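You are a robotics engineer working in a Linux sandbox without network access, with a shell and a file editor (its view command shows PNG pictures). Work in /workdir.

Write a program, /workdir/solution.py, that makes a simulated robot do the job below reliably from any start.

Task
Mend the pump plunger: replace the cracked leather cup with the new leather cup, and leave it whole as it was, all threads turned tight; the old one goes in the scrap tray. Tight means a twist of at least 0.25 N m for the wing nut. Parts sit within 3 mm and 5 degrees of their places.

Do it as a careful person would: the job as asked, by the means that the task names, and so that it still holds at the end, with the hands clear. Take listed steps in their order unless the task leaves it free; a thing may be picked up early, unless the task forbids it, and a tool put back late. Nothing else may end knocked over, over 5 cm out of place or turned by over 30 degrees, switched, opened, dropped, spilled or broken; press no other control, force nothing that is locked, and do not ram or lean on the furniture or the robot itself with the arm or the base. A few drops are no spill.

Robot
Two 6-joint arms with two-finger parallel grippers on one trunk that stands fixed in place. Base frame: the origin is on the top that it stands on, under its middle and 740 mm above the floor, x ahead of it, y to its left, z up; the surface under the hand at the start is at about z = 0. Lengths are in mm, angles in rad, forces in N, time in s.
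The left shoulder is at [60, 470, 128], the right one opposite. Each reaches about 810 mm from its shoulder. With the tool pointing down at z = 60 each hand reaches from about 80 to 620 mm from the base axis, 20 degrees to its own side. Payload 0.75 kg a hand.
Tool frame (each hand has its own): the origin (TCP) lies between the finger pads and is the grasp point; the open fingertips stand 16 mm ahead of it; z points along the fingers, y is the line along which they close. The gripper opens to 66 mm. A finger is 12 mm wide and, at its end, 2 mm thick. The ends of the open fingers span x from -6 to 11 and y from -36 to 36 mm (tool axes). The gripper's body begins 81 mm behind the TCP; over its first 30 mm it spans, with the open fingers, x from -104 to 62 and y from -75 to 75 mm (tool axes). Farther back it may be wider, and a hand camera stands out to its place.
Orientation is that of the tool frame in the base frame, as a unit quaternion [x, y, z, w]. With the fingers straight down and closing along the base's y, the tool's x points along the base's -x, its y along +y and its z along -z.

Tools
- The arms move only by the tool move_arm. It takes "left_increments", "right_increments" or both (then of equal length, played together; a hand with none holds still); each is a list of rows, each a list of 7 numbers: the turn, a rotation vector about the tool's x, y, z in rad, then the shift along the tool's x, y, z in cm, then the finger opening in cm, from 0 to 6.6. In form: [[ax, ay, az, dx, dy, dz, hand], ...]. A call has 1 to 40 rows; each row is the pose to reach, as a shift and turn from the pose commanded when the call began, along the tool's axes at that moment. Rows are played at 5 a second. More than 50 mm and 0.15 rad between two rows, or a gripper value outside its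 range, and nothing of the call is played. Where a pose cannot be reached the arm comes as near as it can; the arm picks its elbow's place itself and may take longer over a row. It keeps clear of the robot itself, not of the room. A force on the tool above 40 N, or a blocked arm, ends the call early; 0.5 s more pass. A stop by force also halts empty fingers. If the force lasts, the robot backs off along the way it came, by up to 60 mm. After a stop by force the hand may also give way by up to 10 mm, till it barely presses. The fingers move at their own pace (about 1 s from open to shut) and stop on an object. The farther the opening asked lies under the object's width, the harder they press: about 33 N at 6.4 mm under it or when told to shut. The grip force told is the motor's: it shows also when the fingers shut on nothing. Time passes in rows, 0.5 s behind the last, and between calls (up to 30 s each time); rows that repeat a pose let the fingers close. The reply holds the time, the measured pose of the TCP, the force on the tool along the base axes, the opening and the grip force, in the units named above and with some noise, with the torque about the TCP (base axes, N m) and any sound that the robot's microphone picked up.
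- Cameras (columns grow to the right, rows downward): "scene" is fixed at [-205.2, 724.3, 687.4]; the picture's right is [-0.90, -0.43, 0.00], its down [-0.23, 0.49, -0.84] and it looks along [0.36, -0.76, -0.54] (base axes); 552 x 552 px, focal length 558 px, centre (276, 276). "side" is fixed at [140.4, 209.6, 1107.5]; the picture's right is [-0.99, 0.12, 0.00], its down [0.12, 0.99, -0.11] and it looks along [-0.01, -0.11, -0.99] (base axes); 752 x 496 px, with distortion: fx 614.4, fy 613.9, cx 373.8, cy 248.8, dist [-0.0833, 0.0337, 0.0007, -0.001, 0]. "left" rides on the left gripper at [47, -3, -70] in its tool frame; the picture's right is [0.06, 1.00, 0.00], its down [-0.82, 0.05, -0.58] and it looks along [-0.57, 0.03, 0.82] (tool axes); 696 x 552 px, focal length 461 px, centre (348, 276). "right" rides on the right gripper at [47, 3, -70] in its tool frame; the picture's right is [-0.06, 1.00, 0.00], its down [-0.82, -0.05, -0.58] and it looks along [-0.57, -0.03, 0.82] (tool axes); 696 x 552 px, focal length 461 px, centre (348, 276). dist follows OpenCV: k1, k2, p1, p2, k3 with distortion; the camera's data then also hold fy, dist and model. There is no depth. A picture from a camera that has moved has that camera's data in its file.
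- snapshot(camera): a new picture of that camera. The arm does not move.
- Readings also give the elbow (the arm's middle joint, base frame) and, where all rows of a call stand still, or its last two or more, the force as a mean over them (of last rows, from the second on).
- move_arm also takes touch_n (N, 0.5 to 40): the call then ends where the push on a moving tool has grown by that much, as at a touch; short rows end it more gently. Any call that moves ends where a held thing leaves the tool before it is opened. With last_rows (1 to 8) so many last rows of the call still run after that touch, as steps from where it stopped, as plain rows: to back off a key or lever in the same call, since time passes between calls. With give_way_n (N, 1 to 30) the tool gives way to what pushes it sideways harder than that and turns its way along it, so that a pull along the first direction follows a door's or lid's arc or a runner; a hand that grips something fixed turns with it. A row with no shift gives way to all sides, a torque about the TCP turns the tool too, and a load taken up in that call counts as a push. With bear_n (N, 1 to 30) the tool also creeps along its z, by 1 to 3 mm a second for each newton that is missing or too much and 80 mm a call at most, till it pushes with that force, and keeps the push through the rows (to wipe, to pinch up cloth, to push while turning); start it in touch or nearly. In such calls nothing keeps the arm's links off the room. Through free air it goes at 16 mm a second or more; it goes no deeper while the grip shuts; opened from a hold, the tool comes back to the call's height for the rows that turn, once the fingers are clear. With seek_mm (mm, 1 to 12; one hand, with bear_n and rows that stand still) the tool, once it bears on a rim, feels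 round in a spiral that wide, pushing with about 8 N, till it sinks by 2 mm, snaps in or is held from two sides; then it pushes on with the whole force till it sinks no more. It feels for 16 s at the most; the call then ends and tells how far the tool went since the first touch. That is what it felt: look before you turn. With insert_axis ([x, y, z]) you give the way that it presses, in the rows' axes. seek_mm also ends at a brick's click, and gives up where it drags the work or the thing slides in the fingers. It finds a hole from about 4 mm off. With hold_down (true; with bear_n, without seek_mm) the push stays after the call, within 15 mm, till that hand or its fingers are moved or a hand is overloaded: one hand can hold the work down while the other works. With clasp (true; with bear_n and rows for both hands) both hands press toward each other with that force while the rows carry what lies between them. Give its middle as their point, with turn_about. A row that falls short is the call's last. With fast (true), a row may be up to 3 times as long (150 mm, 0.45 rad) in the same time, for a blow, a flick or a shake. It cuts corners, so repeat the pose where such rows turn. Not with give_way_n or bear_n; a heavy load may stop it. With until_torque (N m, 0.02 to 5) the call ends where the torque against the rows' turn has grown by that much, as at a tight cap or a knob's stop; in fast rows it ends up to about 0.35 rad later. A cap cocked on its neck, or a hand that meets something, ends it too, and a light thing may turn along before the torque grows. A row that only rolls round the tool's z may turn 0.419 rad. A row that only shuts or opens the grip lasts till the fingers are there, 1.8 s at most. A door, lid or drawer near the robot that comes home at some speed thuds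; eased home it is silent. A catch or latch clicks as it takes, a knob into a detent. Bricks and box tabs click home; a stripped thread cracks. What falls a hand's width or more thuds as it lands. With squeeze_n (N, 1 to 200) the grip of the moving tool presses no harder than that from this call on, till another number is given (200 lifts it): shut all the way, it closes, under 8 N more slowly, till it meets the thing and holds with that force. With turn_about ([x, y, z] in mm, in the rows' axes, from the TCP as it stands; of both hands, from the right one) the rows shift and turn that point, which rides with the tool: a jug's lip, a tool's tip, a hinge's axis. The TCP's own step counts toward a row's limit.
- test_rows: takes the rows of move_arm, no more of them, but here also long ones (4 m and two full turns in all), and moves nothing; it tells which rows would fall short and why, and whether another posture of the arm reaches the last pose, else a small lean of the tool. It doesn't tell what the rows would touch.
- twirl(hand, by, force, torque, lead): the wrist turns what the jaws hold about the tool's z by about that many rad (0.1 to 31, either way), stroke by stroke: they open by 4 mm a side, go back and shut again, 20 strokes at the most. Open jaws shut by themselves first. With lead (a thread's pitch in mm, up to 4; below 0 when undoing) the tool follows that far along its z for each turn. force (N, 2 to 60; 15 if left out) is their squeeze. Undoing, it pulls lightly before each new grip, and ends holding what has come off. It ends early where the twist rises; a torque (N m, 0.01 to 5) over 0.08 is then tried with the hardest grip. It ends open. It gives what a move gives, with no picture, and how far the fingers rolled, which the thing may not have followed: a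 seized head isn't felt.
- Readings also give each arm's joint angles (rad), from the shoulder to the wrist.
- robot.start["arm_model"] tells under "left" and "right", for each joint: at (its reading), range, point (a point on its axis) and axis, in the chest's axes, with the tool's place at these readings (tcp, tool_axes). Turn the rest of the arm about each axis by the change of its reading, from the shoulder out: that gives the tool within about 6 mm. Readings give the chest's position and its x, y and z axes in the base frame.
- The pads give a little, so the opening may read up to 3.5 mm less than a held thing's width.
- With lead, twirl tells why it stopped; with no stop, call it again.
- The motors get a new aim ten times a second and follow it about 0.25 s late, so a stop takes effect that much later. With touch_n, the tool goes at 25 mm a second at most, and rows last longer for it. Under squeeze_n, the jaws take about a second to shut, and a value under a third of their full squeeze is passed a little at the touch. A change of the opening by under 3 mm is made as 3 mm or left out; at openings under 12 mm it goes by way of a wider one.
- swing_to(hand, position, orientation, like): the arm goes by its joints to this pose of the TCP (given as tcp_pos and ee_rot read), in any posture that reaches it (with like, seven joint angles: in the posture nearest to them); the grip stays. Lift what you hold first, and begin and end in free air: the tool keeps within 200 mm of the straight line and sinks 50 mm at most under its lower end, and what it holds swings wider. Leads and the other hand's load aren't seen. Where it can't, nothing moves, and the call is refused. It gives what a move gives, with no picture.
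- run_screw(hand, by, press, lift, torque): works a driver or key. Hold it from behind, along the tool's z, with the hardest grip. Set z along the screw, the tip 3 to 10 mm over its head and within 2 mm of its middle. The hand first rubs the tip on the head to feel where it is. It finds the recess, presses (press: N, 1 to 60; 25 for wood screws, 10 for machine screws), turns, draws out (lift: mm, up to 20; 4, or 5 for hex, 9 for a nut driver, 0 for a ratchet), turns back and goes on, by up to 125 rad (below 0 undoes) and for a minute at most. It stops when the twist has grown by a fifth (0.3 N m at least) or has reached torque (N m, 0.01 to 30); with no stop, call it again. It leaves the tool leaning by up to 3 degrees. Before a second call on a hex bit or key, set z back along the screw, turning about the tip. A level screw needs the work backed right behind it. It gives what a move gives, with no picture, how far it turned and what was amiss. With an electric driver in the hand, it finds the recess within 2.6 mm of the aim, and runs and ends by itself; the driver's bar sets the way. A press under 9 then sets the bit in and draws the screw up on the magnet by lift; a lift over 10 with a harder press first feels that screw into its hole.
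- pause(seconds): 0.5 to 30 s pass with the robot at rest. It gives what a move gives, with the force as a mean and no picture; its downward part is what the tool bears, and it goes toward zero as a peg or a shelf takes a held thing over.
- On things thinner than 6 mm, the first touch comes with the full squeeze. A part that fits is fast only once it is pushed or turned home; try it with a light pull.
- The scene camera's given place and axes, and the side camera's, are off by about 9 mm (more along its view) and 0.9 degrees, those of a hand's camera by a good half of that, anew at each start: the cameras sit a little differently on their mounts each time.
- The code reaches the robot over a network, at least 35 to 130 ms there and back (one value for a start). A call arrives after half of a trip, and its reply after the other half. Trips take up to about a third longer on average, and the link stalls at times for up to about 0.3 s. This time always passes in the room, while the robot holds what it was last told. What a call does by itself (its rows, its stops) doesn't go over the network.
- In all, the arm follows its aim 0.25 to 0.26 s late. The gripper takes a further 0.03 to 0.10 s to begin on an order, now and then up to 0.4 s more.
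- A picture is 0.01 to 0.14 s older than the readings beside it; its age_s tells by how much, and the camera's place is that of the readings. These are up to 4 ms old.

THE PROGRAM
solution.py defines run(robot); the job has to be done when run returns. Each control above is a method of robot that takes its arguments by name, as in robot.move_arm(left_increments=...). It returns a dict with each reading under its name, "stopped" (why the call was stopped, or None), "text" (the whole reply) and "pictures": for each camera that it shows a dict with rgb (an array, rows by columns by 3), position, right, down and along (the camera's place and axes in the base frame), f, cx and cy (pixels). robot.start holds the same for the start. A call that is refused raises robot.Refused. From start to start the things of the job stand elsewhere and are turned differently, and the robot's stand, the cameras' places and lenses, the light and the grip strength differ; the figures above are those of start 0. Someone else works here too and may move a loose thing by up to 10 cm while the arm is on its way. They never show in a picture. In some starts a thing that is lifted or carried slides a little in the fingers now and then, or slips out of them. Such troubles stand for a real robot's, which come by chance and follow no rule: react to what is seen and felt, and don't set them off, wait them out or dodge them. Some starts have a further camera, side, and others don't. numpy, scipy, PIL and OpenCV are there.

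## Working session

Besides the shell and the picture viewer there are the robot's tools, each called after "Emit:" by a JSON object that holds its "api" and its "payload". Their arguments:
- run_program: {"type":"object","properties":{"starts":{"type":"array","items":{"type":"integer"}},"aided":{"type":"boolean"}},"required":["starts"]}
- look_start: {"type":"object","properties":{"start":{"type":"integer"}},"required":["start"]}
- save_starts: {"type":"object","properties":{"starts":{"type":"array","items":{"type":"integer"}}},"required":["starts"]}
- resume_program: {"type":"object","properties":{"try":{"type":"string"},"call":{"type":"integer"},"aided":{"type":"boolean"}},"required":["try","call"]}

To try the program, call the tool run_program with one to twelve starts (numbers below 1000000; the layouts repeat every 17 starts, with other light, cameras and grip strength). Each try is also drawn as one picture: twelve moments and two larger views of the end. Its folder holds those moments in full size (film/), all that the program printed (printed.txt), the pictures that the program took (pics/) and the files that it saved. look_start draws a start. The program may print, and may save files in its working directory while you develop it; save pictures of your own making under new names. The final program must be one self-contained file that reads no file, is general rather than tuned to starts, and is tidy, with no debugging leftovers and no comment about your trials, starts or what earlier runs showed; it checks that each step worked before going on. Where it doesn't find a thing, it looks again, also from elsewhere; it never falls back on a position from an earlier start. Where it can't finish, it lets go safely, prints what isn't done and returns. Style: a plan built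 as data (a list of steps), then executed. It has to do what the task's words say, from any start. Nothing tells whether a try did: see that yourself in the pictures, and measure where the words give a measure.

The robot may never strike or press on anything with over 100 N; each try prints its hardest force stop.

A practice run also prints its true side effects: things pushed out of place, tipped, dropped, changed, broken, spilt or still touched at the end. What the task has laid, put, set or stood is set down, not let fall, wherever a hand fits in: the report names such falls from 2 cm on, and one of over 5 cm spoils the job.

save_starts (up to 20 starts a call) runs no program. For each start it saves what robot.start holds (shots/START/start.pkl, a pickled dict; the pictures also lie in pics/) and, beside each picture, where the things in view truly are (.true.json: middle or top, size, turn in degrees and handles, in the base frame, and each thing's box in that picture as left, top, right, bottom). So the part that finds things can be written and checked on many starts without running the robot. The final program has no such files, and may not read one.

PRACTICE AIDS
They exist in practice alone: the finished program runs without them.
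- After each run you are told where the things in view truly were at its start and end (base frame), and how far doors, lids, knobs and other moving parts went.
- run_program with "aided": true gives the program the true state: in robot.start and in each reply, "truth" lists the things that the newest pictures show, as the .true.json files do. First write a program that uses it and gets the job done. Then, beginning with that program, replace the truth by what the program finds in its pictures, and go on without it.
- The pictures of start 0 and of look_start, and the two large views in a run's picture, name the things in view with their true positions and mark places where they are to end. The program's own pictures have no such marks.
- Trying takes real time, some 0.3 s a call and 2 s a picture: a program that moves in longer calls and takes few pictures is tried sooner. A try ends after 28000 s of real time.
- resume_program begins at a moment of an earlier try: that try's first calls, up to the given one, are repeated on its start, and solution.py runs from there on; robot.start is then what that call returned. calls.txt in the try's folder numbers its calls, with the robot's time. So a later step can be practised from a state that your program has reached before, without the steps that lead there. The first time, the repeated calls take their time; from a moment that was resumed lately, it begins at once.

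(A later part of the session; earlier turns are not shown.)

```bash
cd /workdir; tail -n +13 $(ls -d runs/* | tail -1)/out.txt | sed -e 's/  */ /g' -e 's/\[ /[/g' -e 's/ yaw [-0-9.]*//' | cut -c1-260
```

```text
down #17 p [0.34 -0.4 169.58] tilt [-0.1 -0.13] q6 -2.20 F [0.3 -2. 2.8] M [0.14 -0.02 -0.03] open 66.0 0.1
shut #18 p [1.01 0.1 167.61] tilt [-0.13 -0.03] q6 -2.21 F [0.2 -0.5 5.5] M [0.15 0.03 0.02] open 21.4 33.2
break #19 p [0.96 0.21 167.59] tilt [-0.2 -0.01] q6 -2.17 F [-0.9 4. 1.7] M [-0.04 -0.23 -0.06] open 21.4 32.9
break #20 p [0.95 0.28 167.6 ] tilt [-0.22 0.04] q6 -2.12 F [-1. 4. -0.5] M [-0.33 0.03 -0.06] open 21.4 33.2
break #21 p [0.94 0.35 167.59] tilt [-0.16 0.07] q6 -2.07 F [-0.7 4.5 0.9] M [-0.35 0.07 -0.05] open 21.4 33.2
break #22 p [1.04 0.27 167.64] tilt [-0.24 0.05] q6 -2.02 F [0.5 3.8 0.5] M [-0.37 0.04 -0.03] open 21.4 32.8
 truth nut [0. 0. 164.] -46.0 0 [151.0, 177.0]
 truth nut [0. 0. 168.] 133.0 0 [155.0, 181.0]
turned #72 p [-0.14 0.35 176.69] tilt [-0.01 0.63] q6 0.93 F [0. 4.6 1. ] M [-0.2 0. -0.03] open 21.4 32.7
pulled #73 p [-0.77 0.58 182.96] tilt [-0.42 0.71] q6 0.93 F [-1.4 2.5 -10.6] M [-0.15 -0.02 0. ] open 19.4 32.9
off after 10
#74 move_arm t=108.6 stopped in row 3 (left hand): the held thing left the tool; the commanded pose is now the measured one
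 truth nut [0. 0. 172.] 140.0 0 [159.0, 185.0]
near table #78 p [15.57 161.26 25.84] tilt [-0.11 0.08] q6 -0.14 F [0.4 -0.2 2. ] M [0.13 0.07 0.02] open 0.0 22.9
on table #79 p [15.76 160.34 15.9 ] tilt [-0.21 0.24] q6 -0.14 F [-1.4 0.8 14.9] M [0.21 0.13 -0.01] open 0.0 23.3
 truth nut [0. 0. 172.] 140.0 0 [159.0, 185.0]
opened #82 p [16.07 159.83 18.35] tilt [0.05 -0.24] q6 -0.15 F [0.9 -2.1 -2.3] M [-0.12 -0.06 -0.02] open 66.0 0.1
 truth nut [0. 0. 172.] 140.0 0 [159.0, 185.0]
at collar #97 p [0.16 -0.39 156.41] tilt [-0.1 0.06] q6 0.05 F [0.7 -1.3 2.6] M [0.12 0.11 0.01] open 66.0 0.1
shut #99 p [0.09 0.21 154.29] tilt [-0.16 0.29] q6 0.05 F [-0.5 2.1 2.9] M [-0.13 0.01 0. ] open 23.3 18.7
lifted #101 p [-0.5 0.09 184.3 ] tilt [-0.36 0.9 ] q6 0.04 F [0.7 0.3 -8.4] M [-0.16 -0.03 0.01] open 19.3 17.7
#102 move_arm t=138.8 stopped in row 3 (left hand): the held thing left the tool; the commanded pose is now the measured one
 truth collar [0. 0. 144.] 129.0 0 [138.0, 150.0]
near table #106 p [-61.45 211.33 26.22] tilt [-0.03 0.12] q6 0.06 F [1.4 -1.8 3.3] M [0.12 0.08 0.05] open 0.0 26.1
on table #107 p [-61.37 210.58 15.54] tilt [0.07 0.11] q6 0.06 F [-2. 5.6 23.1] M [0.22 0.11 0.03] open 0.0 25.8
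 truth collar [0. 0. 144.] 129.0 0 [138.0, 150.0]
opened #110 p [-61.62 209.48 17.52] tilt [0.2 -0.4] q6 0.07 F [0. 0.5 -0.1] M [-0.09 0.02 0.02] open 66.0 0.1
 truth collar [0. 0. 144.] 129.0 0 [138.0, 150.0]
at plate #126 p [0. 0.39 140.77] tilt [0.07 0.24] q6 0.05 F [-0.4 1.3 -1.4] M [0.16 0.03 -0.01] open 66.0 0.1
shut #128 p [0.83 -0.92 140.92] tilt [0.15 -0.16] q6 0.05 F [0. -1.7 0.4] M [0.03 -0.06 -0.03] open 44.9 18.9
#130 move_arm t=168.7 stopped in row 7 (left hand): the held thing left the tool; the commanded pose is now the measured one
lifted #130 p [0.5 -1.97 171.87] tilt [-0.02 0.21] q6 0.04 F [-1.3 2.6 0.5] M [-0.07 0.06 -0.02] open 21.7 19.3
#131 move_arm t=170.6 stopped in row 3 (left hand): the held thing left the tool; the commanded pose is now the measured one
 truth plate [1. 0. 130.] 126.0 0 [122.0, 138.0]
near table #135 p [14.47 233.34 26.82] tilt [0.34 -0.22] q6 -0.27 F [0.3 -1.6 3.1] M [0.13 0.05 0.03] open 0.0 18.6
on table #136 p [15.19 235.27 16.16] tilt [-0.13 -0.09] q6 -0.29 F [-2.5 3.5 20.5] M [0.21 0.14 -0.02] open 0.0 18.9
 truth plate [1. 0. 130.] 126.0 0 [122.0, 138.0]
opened #139 p [15.84 235.52 16.95] tilt [0.14 -0.21] q6 -0.30 F [2.1 -2.7 -1.3] M [0.04 -0.04 -0.01] open 66.0 0.0
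 truth plate [1. 0. 130.] 126.0 0 [122.0, 138.0]
at cracked cup #155 p [-0.49 0.05 122.13] tilt [-0.09 0.24] q6 0.04 F [-1.8 6.4 -1.9] M [-0.17 0.01 -0.01] open 66.0 0.0
shut #157 p [0.54 -0.32 122.32] tilt [0.01 0.08] q6 0.04 F [-0.4 1.8 -0.2] M [0.16 -0.01 0. ] open 57.4 10.1
#159 move_arm t=201.0 stopped in row 8 (left hand): the held thing left the tool; the commanded pose is now the measured one
lifted #159 p [1.13 -0.79 160.67] tilt [-0.22 0.58] q6 0.04 F [-1.2 4.3 -1.9] M [-0.15 0.02 0.03] open 34.8 0.0
 truth cracked cup [0. 0. 113.] 131.0 0 [104.0, 122.0]
near table #164 p [105.58 173.66 29.4 ] tilt [-0.22 0.1 ] q6 -0.41 F [1.2 -0.5 3.7] M [0.1 0.11 0.07] open 0.0 25.4
on table #165 p [104.11 175.66 16.56] tilt [0.18 0.15] q6 -0.40 F [-1.1 0.3 14.7] M [0.12 0.17 0.05] open 0.0 26.2
 truth cracked cup [0. 0. 113.] 131.0 0 [104.0, 122.0]
opened #168 p [101.9 174.65 16.88] tilt [-0.08 0.02] q6 -0.40 F [2.3 -3. -1. ] M [0.09 0.09 0.06] open 66.0 0.1
 truth cracked cup [0. 0. 113.] 131.0 0 [104.0, 122.0]
align new cup [1.26 2.28 0.41] 0.8143712574850299
at new cup #189 p [-99.19 70.61 17.84] tilt [-0.06 0.02] q6 -2.20 F [-0.8 -0.4 -2.5] M [0.13 0.06 0.04] open 66.0 0.1
shut #191 p [-99.05 68.51 20.25] tilt [0.12 -0.51] q6 -2.19 F [-0.7 -1.8 -0.6] M [-0.02 0. 0.02] open 52.7 9.7
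off [-0.88 0. 19.83]
 truth new cup [-100. 65. 205.] 133.0 0 [196.0, 214.0]
hover #204 p [0.51 0.88 187.62] tilt [0.06 -0.03] q6 0.04 F [2.3 -7.3 5.6] M [0.06 0.12 0.02] open 52.2 9.5
 truth new cup [3. -7. 184.] -89.0 20 [163.0, 205.0]
entered? #206 p [-0.13 1.84 177.07] tilt [0.1 0.04] q6 0.04 F [0.4 0.1 8.7] M [-0.01 -0.01 -0.01] open 49.7 9.3
 truth new cup [3. -8. 184.] -89.0 20 [162.0, 206.0]
#208 move_arm t=259.7 stops so far: 1, the hardest at 43 N|stopped in row 13 (left hand): the force on the tool passed its limit at 43 N (the readings are from after the stop); the commanded pose is now the measured one
seated #208 p [-0.45 2.74 138.85] tilt [0.17 -1.59] q6 0.03 F [-0.5 0.4 -5.1] M [-0.15 -0.08 -0.02] open 44.3 9.0
 truth new cup [4. -12. 183.] -89.0 19 [162.0, 204.0]
#210 move_arm t=260.6 stops so far: 1, the hardest at 43 N
#211 move_arm t=261.7 stops so far: 1, the hardest at 43 N
#212 move_arm t=263.1 stops so far: 1, the hardest at 43 N
 truth new cup [7. -14. 171.] -89.0 37 [141.0, 202.0]
#214 move_arm t=266.8 stops so far: 1, the hardest at 43 N
align plate [0. 0. 0.] 0.0
#216 move_arm t=267.8 stops so far: 1, the hardest at 43 N
#217 move_arm t=268.5 stops so far: 1, the hardest at 43 N
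#218 move_arm t=269.9 stops so far: 1, the hardest at 43 N
#219 move_arm t=270.7 stops so far: 1, the hardest at 43 N
at plate #219 p [15.64 233.69 17.32] tilt [-0.18 0.2 ] q6 -0.28 F [-2.7 3.4 -0.5] M [-0.13 -0.1 -0.04] open 66.0 0.2
#221 move_arm t=273.5 stops so far: 1, the hardest at 43 N
shut #221 p [15.26 232.49 17.25] tilt [-0.3 0.16] q6 -0.28 F [-1. 1. -0.1] M [0.01 -0.08 -0.07] open 0.0 25.6
off [0.85 0. 17.25]
#222 move_arm t=275.7 stops so far: 1, the hardest at 43 N
 truth plate [0. 0. 130.] 129.0 0 [122.0, 138.0]
#224 move_arm t=278.3 stops so far: 1, the hardest at 43 N
#226 move_arm t=279.6 stops so far: 1, the hardest at 43 N
#227 move_arm t=280.3 stops so far: 1, the hardest at 43 N
#228 move_arm t=281.2 stops so far: 2, the hardest at 43 N|stopped in row 1 (left hand): the force on the tool passed its limit at 41 N (the readings are from after the stop); the commanded pose is now the measured one
#229 move_arm t=282.0 stops so far: 2, the hardest at 43 N
#230 move_arm t=282.7 stops so far: 2, the hardest at 43 N
#231 move_arm t=283.7 stops so far: 3, the hardest at 47 N|stopped in row 1 (left hand): the force on the tool passed its limit at 47 N (the readings are from after the stop); the commanded pose is now the measured one
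#232 move_arm t=284.5 stops so far: 3, the hardest at 47 N
#233 move_arm t=285.3 stops so far: 3, the hardest at 47 N
#234 move_arm t=286.3 stops so far: 4, the hardest at 48 N|stopped in row 1 (left hand): the force on the tool passed its limit at 48 N (the readings are from after the stop); the commanded pose is now the measured one
hover #234 p [-12.31 -5.4 200.34] tilt [-0.45 -2.41] q6 0.04 F [-1.2 1.1 2.7] M [-0.1 -0.07 -0.04] open 0.0 0.0
 truth plate [0. 0. 130.] 129.0 0 [122.0, 138.0]
#236 move_arm t=290.2 stops so far: 4, the hardest at 48 N
entered? #236 p [-12. -4.5 200.43] tilt [0.71 -3.51] q6 0.04 F [-3.8 -3.4 29.9] M [0.41 0.09 0.02] open 0.0 0.0
 truth plate [0. 0. 130.] 129.0 0 [122.0, 138.0]
#238 move_arm t=307.1 the left tool went since the first touch: [-3.6, 1.6, -2.1]|stops so far: 4, the hardest at 48 N
sought #238 p [-15.55 -2.58 198.03] tilt [0.03 -1.77] q6 0.11 F [0.8 -11.3 12. ] M [0.04 0.18 -0.07] open 0.0 0.1
 truth plate [0. 0. 130.] 129.0 0 [122.0, 138.0]
#240 move_arm t=308.9 stops so far: 5, the hardest at 48 N|stopped in row 6 (left hand): the force on the tool passed its limit at 43 N (the readings are from after the stop); the commanded pose is now the measured one
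seated #240 p [-15.7 -1.88 198.55] tilt [0.32 -2.38] q6 0.09 F [-1.3 3.4 0.2] M [-0.15 -0.07 -0.02] open 0.0 0.1
 truth plate [0. 0. 130.] 129.0 0 [122.0, 138.0]
#242 move_arm t=309.7 stops so far: 5, the hardest at 48 N
#243 move_arm t=311.3 stops so far: 5, the hardest at 48 N
#244 move_arm t=312.4 stops so far: 5, the hardest at 48 N
 truth plate [0. 0. 130.] 129.0 0 [122.0, 138.0]
#246 move_arm t=316.1 stops so far: 5, the hardest at 48 N
#248 move_arm t=317.1 stops so far: 5, the hardest at 48 N
#249 move_arm t=318.0 stops so far: 5, the hardest at 48 N
#250 move_arm t=318.8 stops so far: 5, the hardest at 48 N
#251 move_arm t=319.5 stops so far: 5, the hardest at 48 N
#252 move_arm t=320.9 stops so far: 5, the hardest at 48 N
#253 move_arm t=321.6 stops so far: 5, the hardest at 48 N
#254 move_arm t=322.4 stops so far: 5, the hardest at 48 N
#255 move_arm t=323.1 stops so far: 5, the hardest at 48 N
at collar #255 p [-61.36 211.26 18.34] tilt [-0.1 0. ] q6 0.05 F [1.2 -3.2 -2.4] M [0.03 0.07 0.08] open 65.6 0.1
#257 move_arm t=326.2 stops so far: 5, the hardest at 48 N
shut #257 p [-61.34 210.56 19.31] tilt [0.24 -0.2 ] q6 0.05 F [0.3 -1.9 -1.7] M [-0.04 0.04 -0.02] open 0.0 11.8
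off [0.78 0. 19.31]
#258 move_arm t=328.3 stops so far: 5, the hardest at 48 N
 truth collar [0. 0. 144.] 120.0 0 [138.0, 150.0]
#260 move_arm t=331.0 stops so far: 5, the hardest at 48 N
#262 move_arm t=332.2 stops so far: 5, the hardest at 48 N
#263 move_arm t=333.0 stops so far: 5, the hardest at 48 N
#264 move_arm t=333.7 stops so far: 5, the hardest at 48 N
#265 move_arm t=334.5 stops so far: 5, the hardest at 48 N
#266 move_arm t=335.3 stops so far: 5, the hardest at 48 N
#267 move_arm t=336.4 stops so far: 6, the hardest at 48 N|stopped in row 1 (left hand): the force on the tool passed its limit at 41 N (the readings are from after the stop); the commanded pose is now the measured one
#268 move_arm t=337.1 stops so far: 6, the hardest at 48 N
#269 move_arm t=337.9 stops so far: 6, the hardest at 48 N
#270 move_arm t=338.6 stops so far: 6, the hardest at 48 N
hover #270 p [11.65 3.38 194.25] tilt [1.07 -0.64] q6 0.04 F [7.9 13.3 22.4] M [0.14 -0.28 -0.09] open 0.0 11.7
 truth collar [0. 0. 144.] 120.0 0 [138.0, 150.0]
#272 move_arm t=342.3 stops so far: 7, the hardest at 48 N|stopped in row 13 (left hand): the force on the tool passed its limit at 40 N (the readings are from after the stop); the commanded pose is now the measured one
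entered? #272 p [6.42 -0.41 189.11] tilt [0.57 -2.13] q6 0.04 F [-0.4 -0.8 -0.1] M [-0.05 -0.03 0.04] open 0.0 11.5
 truth collar [0. 0. 144.] 120.0 0 [138.0, 150.0]
#274 move_arm t=359.5 the left tool went since the first touch: [0.1, 6.1, -0.2]|stops so far: 7, the hardest at 48 N
sought #274 p [6.94 5.07 189.07] tilt [0.43 -3.95] q6 0.01 F [-0.3 -8. 9.5] M [-0.03 0.15 0.03] open 0.0 11.9
 truth collar [0. 0. 144.] 120.0 0 [138.0, 150.0]
#276 move_arm t=361.5 stops so far: 8, the hardest at 48 N|stopped in row 7 (left hand): the force on the tool passed its limit at 42 N (the readings are from after the stop); the commanded pose is now the measured one
seated #276 p [6.2 6. 188.99] tilt [1.18 -1.46] q6 0.03 F [-1.2 3.3 -1.5] M [-0.18 -0.07 -0.03] open 0.0 12.0
 truth collar [0. 0. 144.] 120.0 0 [138.0, 150.0]
#278 move_arm t=362.3 stops so far: 8, the hardest at 48 N
#279 move_arm t=363.9 stops so far: 8, the hardest at 48 N
#280 move_arm t=364.8 stops so far: 8, the hardest at 48 N
 truth collar [0. 0. 144.] 120.0 0 [138.0, 150.0]
#282 move_arm t=368.1 stops so far: 8, the hardest at 48 N
#284 move_arm t=369.1 stops so far: 8, the hardest at 48 N
#285 move_arm t=369.9 stops so far: 8, the hardest at 48 N
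#286 move_arm t=370.6 stops so far: 8, the hardest at 48 N
#287 move_arm t=371.4 stops so far: 8, the hardest at 48 N
#288 move_arm t=372.1 stops so far: 8, the hardest at 48 N
#289 move_arm t=372.9 stops so far: 8, the hardest at 48 N
#290 move_arm t=373.6 stops so far: 8, the hardest at 48 N
#291 move_arm t=375.0 stops so far: 8, the hardest at 48 N
#292 move_arm t=375.8 stops so far: 8, the hardest at 48 N
at nut #292 p [16. 160.6 18.72] tilt [-0.16 -0.11] q6 -0.15 F [-1. 1.7 1.4] M [0.1 0.04 0.02] open 66.0 0.0
#294 move_arm t=377.4 stops so far: 8, the hardest at 48 N
shut #294 p [16.5 160.93 18.27] tilt [-0.2 -0.01] q6 -0.15 F [-0.8 1.7 1.2] M [-0.04 -0.04 0.01] open 0.0 25.3
off [-0. 0. 18.27]
#295 move_arm t=379.6 stops so far: 8, the hardest at 48 N
 truth nut [0. 0. 171.] 7.0 0 [158.0, 184.0]
#297 move_arm t=383.0 stops so far: 8, the hardest at 48 N
#299 move_arm t=384.2 stops so far: 8, the hardest at 48 N
#300 move_arm t=385.0 stops so far: 8, the hardest at 48 N
#301 move_arm t=385.8 stops so far: 8, the hardest at 48 N
#302 move_arm t=386.5 stops so far: 8, the hardest at 48 N
#303 move_arm t=387.3 stops so far: 8, the hardest at 48 N
#304 move_arm t=388.0 stops so far: 8, the hardest at 48 N
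#305 move_arm t=388.8 stops so far: 8, the hardest at 48 N
#306 move_arm t=389.5 stops so far: 8, the hardest at 48 N
#307 move_arm t=390.3 stops so far: 8, the hardest at 48 N
hover #307 p [2.71 0.83 186.51] tilt [0.26 -0.13] q6 1.62 F [8.7 -6.5 2.6] M [0.14 0.01 -0.02] open 0.0 25.8
 truth nut [0. 0. 171.] 7.0 0 [158.0, 184.0]
#309 move_arm t=392.5 stops so far: 8, the hardest at 48 N
entered? #309 p [2.81 1.24 184.09] tilt [0.24 -0.55] q6 1.61 F [0.5 1.6 16.7] M [0.15 0.12 0.01] open 0.0 25.3
 truth nut [0. 0. 171.] 7.0 0 [158.0, 184.0]
#311 move_arm t=394.8 stops so far: 8, the hardest at 48 N
screwed #311 p [-3.51 -0. 183.74] tilt [-0.01 -0.86] q6 -1.52 F [-2. 5.1 13.2] M [-0.2 0.18 0.07] open 0.0 25.6
 truth nut [0. 0. 170.] -168.0 0 [157.0, 183.0]
#313 move_arm t=400.4 stops so far: 8, the hardest at 48 N
#314 move_arm t=402.7 stops so far: 8, the hardest at 48 N
#315 move_arm t=403.9 stops so far: 8, the hardest at 48 N
#316 move_arm t=405.2 stops so far: 8, the hardest at 48 N
#317 move_arm t=405.9 stops so far: 8, the hardest at 48 N
#318 move_arm t=408.1 stops so far: 8, the hardest at 48 N
screwed #318 p [-3.2 -1.26 184.8 ] tilt [-0.16 -0.72] q6 -1.52 F [2.1 -5.3 3.1] M [0.17 -0.04 0.01] open 0.0 25.5
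 truth nut [0. 0. 170.] -108.0 0 [157.0, 183.0]
#320 move_arm t=413.9 stops so far: 8, the hardest at 48 N
#321 move_arm t=416.2 stops so far: 8, the hardest at 48 N
#322 move_arm t=417.1 stops so far: 8, the hardest at 48 N
#323 move_arm t=417.9 stops so far: 8, the hardest at 48 N
#324 move_arm t=418.8 stops so far: 8, the hardest at 48 N
#325 move_arm t=421.0 stops so far: 8, the hardest at 48 N
screwed #325 p [-3.11 -0.71 183.82] tilt [-0.2 -0.24] q6 -1.50 F [1.5 7.4 13.9] M [-0.33 0.1 0.04] open 0.0 24.9
 truth nut [0. 0. 170.] -86.0 0 [158.0, 183.0]
#327 move_arm t=427.6 stops so far: 8, the hardest at 48 N
#328 move_arm t=430.3 stops so far: 8, the hardest at 48 N
#329 move_arm t=431.0 stops so far: 8, the hardest at 48 N
#330 move_arm t=431.9 stops so far: 8, the hardest at 48 N
#331 move_arm t=437.4 stops so far: 8, the hardest at 48 N
#332 move_arm t=439.6 stops so far: 8, the hardest at 48 N
screwed #332 p [-3.59 -0.21 184.88] tilt [-0.37 -0.31] q6 -1.51 F [1.6 12. 18.7] M [0.04 -0.04 0.09] open 1.2 0.1
#333 move_arm t=446.0 left hand out of reach, approached as far as the arm can: row 1 (row 1: the arm can't take that pose from this posture; short by 0.0 mm and 0.052 rad)|stops so far: 8, the hardest at 48 N
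#334 move_arm t=448.7 stops so far: 8, the hardest at 48 N
#335 move_arm t=449.5 stops so far: 8, the hardest at 48 N
#336 move_arm t=450.8 stops so far: 8, the hardest at 48 N
#337 move_arm t=451.6 stops so far: 9, the hardest at 48 N|stopped in row 1 (left hand): the force on the tool passed its limit at 40 N (the readings are from after the stop); the commanded pose is now the measured one
#338 move_arm t=453.8 stops so far: 9, the hardest at 48 N
screwed #338 p [-3.58 -0.61 185.49] tilt [0.85 -0.19] q6 -1.52 F [-1.3 -3.5 2.4] M [0.08 0.09 0. ] open 0.0 25.5
#339 move_arm t=459.3 stops so far: 9, the hardest at 48 N
#340 move_arm t=461.6 stops so far: 9, the hardest at 48 N
#341 move_arm t=462.3 stops so far: 9, the hardest at 48 N
#342 move_arm t=463.1 stops so far: 9, the hardest at 48 N
#343 move_arm t=464.1 stops so far: 9, the hardest at 48 N
#344 move_arm t=466.2 stops so far: 9, the hardest at 48 N
screwed #344 p [-3.4 -0.44 184.38] tilt [0.04 -0.49] q6 -1.52 F [-0.9 6.1 20.8] M [0.01 0.05 0.06] open 0.0 25.7
#345 move_arm t=472.6 stops so far: 9, the hardest at 48 N
#346 move_arm t=474.8 stops so far: 9, the hardest at 48 N
#347 move_arm t=475.6 stops so far: 9, the hardest at 48 N
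#348 move_arm t=476.3 stops so far: 9, the hardest at 48 N
#349 move_arm t=481.9 stops so far: 9, the hardest at 48 N
#350 move_arm t=484.0 stops so far: 9, the hardest at 48 N
screwed #350 p [-2.97 -0.19 184.85] tilt [-0.88 -0.7 ] q6 -1.51 F [-1.8 14.4 34.9] M [0.35 0.14 0.14] open 0.0 0.0
#351 move_arm t=489.6 stops so far: 9, the hardest at 48 N
#352 move_arm t=491.9 stops so far: 10, the hardest at 48 N|stopped in row 8 (left hand): the force on the tool passed its limit at 44 N (the readings are from after the stop); the commanded pose is now the measured one
#353 move_arm t=493.0 stops so far: 10, the hardest at 48 N
#354 move_arm t=493.8 stops so far: 10, the hardest at 48 N
#355 move_arm t=499.4 stops so far: 10, the hardest at 48 N
#356 move_arm t=502.1 stops so far: 10, the hardest at 48 N
screwed #356 p [-3.69 0.42 187.31] tilt [0.03 -0.8 ] q6 -1.52 F [-1.2 -5.8 -1.6] M [0.11 0.15 -0.02] open 0.0 26.1
#357 move_arm t=507.7 stops so far: 10, the hardest at 48 N
#358 move_arm t=510.4 stops so far: 10, the hardest at 48 N
#359 move_arm t=511.7 stops so far: 10, the hardest at 48 N
#360 move_arm t=513.0 stops so far: 10, the hardest at 48 N
#361 move_arm t=513.9 stops so far: 10, the hardest at 48 N
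#362 move_arm t=516.1 stops so far: 10, the hardest at 48 N
screwed #362 p [-3.29 -0.22 184.36] tilt [0.01 -0.74] q6 -1.52 F [-1.6 3.5 9.2] M [0.01 0.1 0.07] open 0.0 26.4
#363 move_arm t=521.8 stops so far: 10, the hardest at 48 N
#364 move_arm t=523.9 stops so far: 10, the hardest at 48 N
#365 move_arm t=524.7 stops so far: 10, the hardest at 48 N
#366 move_arm t=525.5 stops so far: 10, the hardest at 48 N
#367 move_arm t=531.1 stops so far: 10, the hardest at 48 N
#368 move_arm t=533.2 stops so far: 10, the hardest at 48 N
screwed #368 p [-3.52 -0.24 185.29] tilt [-0.41 -1.29] q6 -1.52 F [-3.6 14.4 29. ] M [0.03 0.33 0.07] open 0.0 0.2
#369 move_arm t=539.3 stops so far: 10, the hardest at 48 N
#370 move_arm t=541.6 stops so far: 10, the hardest at 48 N
#371 move_arm t=542.6 stops so far: 11, the hardest at 48 N|stopped in row 1 (left hand): the force on the tool passed its limit at 48 N (the readings are from after the stop); the commanded pose is now the measured one
#372 move_arm t=543.8 stops so far: 11, the hardest at 48 N
#373 move_arm t=549.4 stops so far: 11, the hardest at 48 N
#374 move_arm t=551.5 stops so far: 11, the hardest at 48 N
screwed #374 p [-3.48 -0.43 185.89] tilt [0.1 -1.14] q6 -1.51 F [-1.6 8. 17.8] M [-0.09 0.11 0.05] open 1.9 0.0
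#375 move_arm t=557.9 stops so far: 11, the hardest at 48 N
#376 move_arm t=560.6 stops so far: 11, the hardest at 48 N
#377 move_arm t=561.4 stops so far: 11, the hardest at 48 N
#378 move_arm t=562.4 stops so far: 12, the hardest at 48 N|stopped in row 1 (left hand): the force on the tool passed its limit at 46 N (the readings are from after the stop); the commanded pose is now the measured one
#379 move_arm t=567.9 stops so far: 12, the hardest at 48 N
#380 move_arm t=570.1 stops so far: 12, the hardest at 48 N
screwed #380 p [-3.57 -0.12 186.66] tilt [0.1 -1.19] q6 -1.52 F [-2.5 2.4 0.1] M [-0.16 0.11 0.05] open 1.2 0.1
#381 move_arm t=575.9 stops so far: 12, the hardest at 48 N
#382 move_arm t=578.1 stops so far: 12, the hardest at 48 N
#383 move_arm t=579.1 stops so far: 12, the hardest at 48 N
#384 move_arm t=580.3 stops so far: 12, the hardest at 48 N
#385 move_arm t=581.1 stops so far: 12, the hardest at 48 N
#386 move_arm t=583.3 stops so far: 12, the hardest at 48 N
screwed #386 p [-3.19 -0.34 183.56] tilt [0.16 -1.04] q6 -1.51 F [-2.3 12.4 27.5] M [-0.07 0.02 0.08] open 0.0 25.4
#387 move_arm t=588.8 stops so far: 12, the hardest at 48 N
#388 move_arm t=591.0 stops so far: 12, the hardest at 48 N
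#389 move_arm t=591.9 stops so far: 13, the hardest at 53 N|stopped in row 1 (left hand): the force on the tool passed its limit at 53 N (the readings are from after the stop); the commanded pose is now the measured one
#390 move_arm t=593.1 stops so far: 13, the hardest at 53 N
#391 move_arm t=598.7 stops so far: 13, the hardest at 53 N
#392 move_arm t=600.9 stops so far: 13, the hardest at 53 N
screwed #392 p [-3.43 -0.36 184.79] tilt [-0.13 -1.22] q6 -1.51 F [-1.5 6. 22.6] M [-0.06 0.41 0.06] open 0.0 0.1
#393 move_arm t=606.6 stops so far: 13, the hardest at 53 N
#394 move_arm t=609.3 stops so far: 13, the hardest at 53 N
#395 move_arm t=610.4 stops so far: 14, the hardest at 53 N|stopped in row 1 (left hand): the force on the tool passed its limit at 43 N (the readings are from after the stop); the commanded pose is now the measured one
#396 move_arm t=611.3 stops so far: 14, the hardest at 53 N
#397 move_arm t=612.0 stops so far: 14, the hardest at 53 N
#398 move_arm t=614.2 stops so far: 14, the hardest at 53 N
screwed #398 p [-3.38 -0.27 185.97] tilt [0.2 -1.46] q6 -1.52 F [-1.1 5.8 24.4] M [0.06 0.15 0.06] open 1.4 0.0
#399 move_arm t=619.8 stops so far: 14, the hardest at 53 N
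#400 move_arm t=622.1 stops so far: 14, the hardest at 53 N
#401 move_arm t=623.2 stops so far: 15, the hardest at 53 N|stopped in row 1 (left hand): the force on the tool passed its limit at 42 N (the readings are from after the stop); the commanded pose is now the measured one
#402 move_arm t=624.4 stops so far: 15, the hardest at 53 N
#403 move_arm t=630.0 stops so far: 15, the hardest at 53 N
#404 move_arm t=632.1 stops so far: 15, the hardest at 53 N
screwed #404 p [-3.15 -0.53 184.76] tilt [0.23 -1.8 ] q6 -1.51 F [-1.2 5.7 18.9] M [-0.19 0.15 0.06] open 0.0 25.8
#405 move_arm t=637.9 stops so far: 15, the hardest at 53 N
#406 move_arm t=640.6 stops so far: 15, the hardest at 53 N
#407 move_arm t=641.6 stops so far: 16, the hardest at 53 N|stopped in row 1 (left hand): the force on the tool passed its limit at 45 N (the readings are from after the stop); the commanded pose is now the measured one
#408 move_arm t=642.7 stops so far: 16, the hardest at 53 N
#409 move_arm t=643.5 stops so far: 16, the hardest at 53 N
 truth nut [0. 0. 172.] -96.0 0 [159.0, 185.0]
#411 move_arm t=644.3 stops so far: 16, the hardest at 53 N
tight #411 p [2.93 1.71 186.34] tilt [0.76 -1.55] q6 1.58 F [0.5 5. 24.9] M [0.18 0.26 0.06] open 0.2 0.1
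#412 move_arm t=645.1 stops so far: 16, the hardest at 53 N
tight #412 p [2.95 1.65 186.29] tilt [0.8 -1.55] q6 1.54 F [2.1 4.3 28.5] M [0.16 0.3 0.03] open 0.2 0.1
#413 move_arm t=645.9 stops so far: 16, the hardest at 53 N
tight #413 p [3.05 1.51 186.28] tilt [0.81 -1.62] q6 1.50 F [1.1 3.6 27.5] M [0.21 0.3 0.05] open 0.2 0.2
#414 move_arm t=646.7 stops so far: 16, the hardest at 53 N
tight #414 p [3.06 1.41 186.29] tilt [0.79 -1.65] q6 1.46 F [0.6 4.5 22.8] M [0.12 0.25 0.07] open 0.2 0.0
#415 move_arm t=647.7 stops so far: 16, the hardest at 53 N
tight #415 p [3.03 1.3 186.32] tilt [0.77 -1.69] q6 1.42 F [1.7 3.9 22.8] M [0.14 0.31 0.07] open 0.2 0.0
#416 move_arm t=648.4 stops so far: 16, the hardest at 53 N
tight #416 p [2.85 1.11 185.99] tilt [0.75 -1.7 ] q6 1.38 F [0.7 4.5 23.4] M [0.19 0.32 0.02] open 0.2 0.1
 truth nut [0. 0. 172.] -109.0 0 [159.0, 185.0]
#418 move_arm t=654.5 left hand out of reach, approached as far as the arm can: row 1 (row 1: the arm can't take that pose from this posture; short by 0.0 mm and 0.052 rad)|stops so far: 16, the hardest at 53 N
#419 move_arm t=655.7 stops so far: 16, the hardest at 53 N
 truth nut [0. 0. 172.] -108.0 0 [159.0, 185.0]
```

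```bash
cd /workdir && ls -la . src dev runs && wc -l src/*.py dev/*.py && cat src/a_head.py src/b_shapes.py
```

```text
.:
total 72
drwxr-xr-x  9 agent agent  4096 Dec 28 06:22 .
drwxr-xr-x 22 root  root   4096 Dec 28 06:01 ..
drwxr-xr-x  2 agent agent  4096 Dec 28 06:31 dev
drwxr-xr-x  2 agent agent  4096 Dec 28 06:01 pics
drwxr-xr-x 11 agent agent  4096 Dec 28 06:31 runs
drwxr-xr-x 19 agent agent  4096 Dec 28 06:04 shots
-rw-r--r--  1 agent agent 33544 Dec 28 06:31 solution.py
drwxr-xr-x  2 agent agent  4096 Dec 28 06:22 src
drwxr-xr-x  3 agent agent  4096 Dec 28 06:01 start0
drwxr-xr-x  2 agent agent  4096 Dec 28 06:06 v

dev:
total 424
drwxr-xr-x 2 agent agent   4096 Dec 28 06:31 .
drwxr-xr-x 9 agent agent   4096 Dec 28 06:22 ..
-rw-r--r-- 1 agent agent   5965 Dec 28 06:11 ba.py
-rw-r--r-- 1 agent agent   1893 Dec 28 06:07 base.py
-rw-r--r-- 1 agent agent   2901 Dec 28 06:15 base2.py
-rw-r--r-- 1 agent agent   1230 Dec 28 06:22 devlog.py
-rw-r--r-- 1 agent agent   1165 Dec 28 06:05 e1.py
-rw-r--r-- 1 agent agent   1251 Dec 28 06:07 e2.py
-rw-r--r-- 1 agent agent   1123 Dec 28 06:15 e3.py
-rw-r--r-- 1 agent agent   1885 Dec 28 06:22 e4.py
-rw-r--r-- 1 agent agent   1093 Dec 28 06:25 e5.py
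-rw-r--r-- 1 agent agent   4911 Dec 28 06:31 e6.py
-rw-r--r-- 1 agent agent   3702 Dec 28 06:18 fing.py
-rw-r--r-- 1 agent agent  10126 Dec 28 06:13 fit1.pkl
-rw-r--r-- 1 agent agent   3198 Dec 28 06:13 fit1.py
-rw-r--r-- 1 agent agent 320428 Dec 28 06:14 fit2.pkl
-rw-r--r-- 1 agent agent   2127 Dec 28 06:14 fit2.py
-rw-r--r-- 1 agent agent   1690 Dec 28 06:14 fit3.py
-rw-r--r-- 1 agent agent    815 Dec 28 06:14 kin.py
-rwxr-xr-x 1 agent agent    134 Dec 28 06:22 mk.sh
-rw-r--r-- 1 agent agent    856 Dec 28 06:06 mont.py
-rw-r--r-- 1 agent agent   4276 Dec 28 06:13 trk.py
-rw-r--r-- 1 agent agent    852 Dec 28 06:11 zoom.py

runs:
total 44
drwxr-xr-x 11 agent agent 4096 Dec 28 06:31 .
drwxr-xr-x  9 agent agent 4096 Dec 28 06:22 ..
drwxr-xr-x  4 agent agent 4096 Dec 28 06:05 002_start0
drwxr-xr-x  4 agent agent 4096 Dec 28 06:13 003_start0
drwxr-xr-x  4 agent agent 4096 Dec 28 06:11 003_start8
drwxr-xr-x  4 agent agent 4096 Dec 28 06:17 004_start0
drwxr-xr-x  4 agent agent 4096 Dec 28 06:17 004_start8
drwxr-xr-x  4 agent agent 4096 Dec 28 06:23 005_start0
drwxr-xr-x  4 agent agent 4096 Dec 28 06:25 006_start0
drwxr-xr-x  4 agent agent 4096 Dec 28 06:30 007_start0
drwxr-xr-x  4 agent agent 4096 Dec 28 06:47 008_start0

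src:
total 40
drwxr-xr-x 2 agent agent  4096 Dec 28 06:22 .
drwxr-xr-x 9 agent agent  4096 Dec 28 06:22 ..
-rw-r--r-- 1 agent agent  1867 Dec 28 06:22 a_head.py
-rw-r--r-- 1 agent agent  2525 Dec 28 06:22 b_shapes.py
-rw-r--r-- 1 agent agent  7106 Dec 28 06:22 c_view.py
-rw-r--r-- 1 agent agent 14020 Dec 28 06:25 d_arm.py
   69 src/a_head.py
   57 src/b_shapes.py
  142 src/c_view.py
  290 src/d_arm.py
  111 dev/ba.py
   37 dev/base.py
   56 dev/base2.py
   25 dev/devlog.py
   28 dev/e1.py
   27 dev/e2.py
   24 dev/e3.py
   36 dev/e4.py
   25 dev/e5.py
   88 dev/e6.py
   53 dev/fing.py
   49 dev/fit1.py
   33 dev/fit2.py
   24 dev/fit3.py
   16 dev/kin.py
   20 dev/mont.py
   75 dev/trk.py
   16 dev/zoom.py
 1301 total
"""Mend the pump plunger: swap the cracked leather cup for the new one.

Lengths are in mm, angles in rad. A pose is a pair (R, p) in the base frame.
"""
from functools import cached_property

import cv2
import numpy as np
from scipy import ndimage
from scipy.spatial.transform import Rotation

DEG = np.pi / 180
UP = np.array([0.0, 0.0, 1.0])


class Trouble(Exception):
    """A step did not work."""


# ---------------------------------------------------------------- geometry

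def turn(vector):
    return cv2.Rodrigues(np.array(vector, float))[0]


def turn_of(R):
    return Rotation.from_matrix(R).as_rotvec()


def wrap(angle, period=2 * np.pi):
    return (angle + period / 2) % period - period / 2


def heading(angle):
    return np.array([np.cos(angle), np.sin(angle), 0.0])


def bearing(vector):
    return np.arctan2(vector[1], vector[0])


def apart(a, b):
    """Distance in the plan view."""
    return np.hypot(a[0] - b[0], a[1] - b[1])


def at_height(point, z):
    return np.array([point[0], point[1], z], float)


def downward(yaw):
    """Tool axes with the fingers down and the hand camera toward yaw."""
    return np.column_stack([heading(yaw), heading(yaw - np.pi / 2), -UP])


def robust_fit(residuals, start, sigma, centre=None, scale=1.0, rounds=4):
    """Gauss-Newton with Cauchy weights and a normal prior of spread sigma."""
    x = np.array(start, float)
    sigma = np.asarray(sigma, float)
    centre = x.copy() if centre is None else centre
    for _ in range(rounds):
        r, weight = residuals(x)
        J = np.column_stack([(residuals(x + step * 1e-4)[0] - r) * 1e4 for step in np.diag(sigma)])
        w = weight / (1 + (r / scale) ** 2)
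        step = np.linalg.solve(J.T @ (J * w[:, None]) + np.eye(len(x)),
                               J.T @ (w * r) + (x - centre) / sigma)
        x -= step * sigma
    return x


# ---------------------------------------------------------------- shapes
# A shape is a list of convex solids (points, colour), lowest first. The colour
# names the picture signal that rises into the solid; None only hides others.

def rounded_box(x, y, z, radius):
    bounds = np.array([x, y, z], float)
    ways = [heading(a * DEG) * np.cos(b * DEG) + UP * np.sin(b * DEG)
            for b in (0, 30, 60) for a in (0, 30, 60, 90)] + [UP]
    corner = np.diff(bounds).ravel() / 2 - radius + radius * np.array(ways)
    signs = [(a, b, c) for a in (-1, 1) for b in (-1, 1) for c in (-1, 1)]
    return np.concatenate([bounds.mean(1) + corner * sign for sign in signs])


def lathe(*profile):
    ring = np.array([heading(a) for a in np.arange(0, 360, 5) * DEG])
    return np.concatenate([ring * radius + UP * z for radius, z in profile])


def placed(shape, R, p):
    return [(points @ R.T + p, colour) for points, colour in shape]


def hiding(shape):
    return [(points, None) for points, _ in shape]


def wing(side):
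    outline = [(9, 1.5), (19, 4), (27.5, 16), (27, 23), (22, 26), (10, 15)]
    return np.array([(side * r, y, z) for r, z in outline for y in (-2.3, 2.3)], float)


def fingers(opening):
    """Both fingers in the tool frame, as the hand camera sees their outline."""
    corners = np.array([(16.5, 20.3, -26.2), (8.3, 0.27, 16.5), (-1.5, -0.21, 15.3), (-22.7, 5.87, -41.3)])
    return [(corners + [0, opening / 2, 0]) * [1, side, 1] for side in (-1, 1)]


STUD_TOP = 163.9
VISE = [(rounded_box((-75.8, 86.1), (-50.9, 50.9), (0, 10.9), 4.8), "blue"),
        (rounded_box((-60.5, 75.6), (-28.4, 28.4), (5, 42), 5.6), "blue"),
        (rounded_box((13.9, 40.6), (-40.3, 40.3), (41, 73.7), 4.7), "blue"),
        (rounded_box((-40.3, -13.9), (-40.3, 40.3), (41, 73.7), 4.7), "blue"),
        (rounded_box((-14, 14), (-42, 42), (50, 75), 1), None),
        (rounded_box((75, 110), (-8, 8), (20, 38), 1), None),
        (rounded_box((92, 108), (-62, 62), (24, 34), 1), None)]
STUD_END = [(lathe((5.2, STUD_TOP)), "brass")]
CUP_BODY = lathe((29, 0), (29, 11.9), (25.1, 18))
SHAPES = {
    "cracked cup": [(CUP_BODY, "dark")],
    "new cup": [(CUP_BODY, "orange"), (lathe((5.9, 18)), "dark")],
    "plate": [(lathe((23.9, 1.2), (23.9, 7.9), (22.8, 9.8)), "brass")],
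    "collar": [(lathe((13, 0), (13, 12)), None)],
    "nut": [(lathe((12, 0), (9.7, 14.8)), "dark"), (wing(1), None), (wing(-1), None)],
}
SEAT = {"cracked cup": 104.0, "new cup": 104.0, "plate": 122.0, "collar": 138.0, "nut": 150.0}
```

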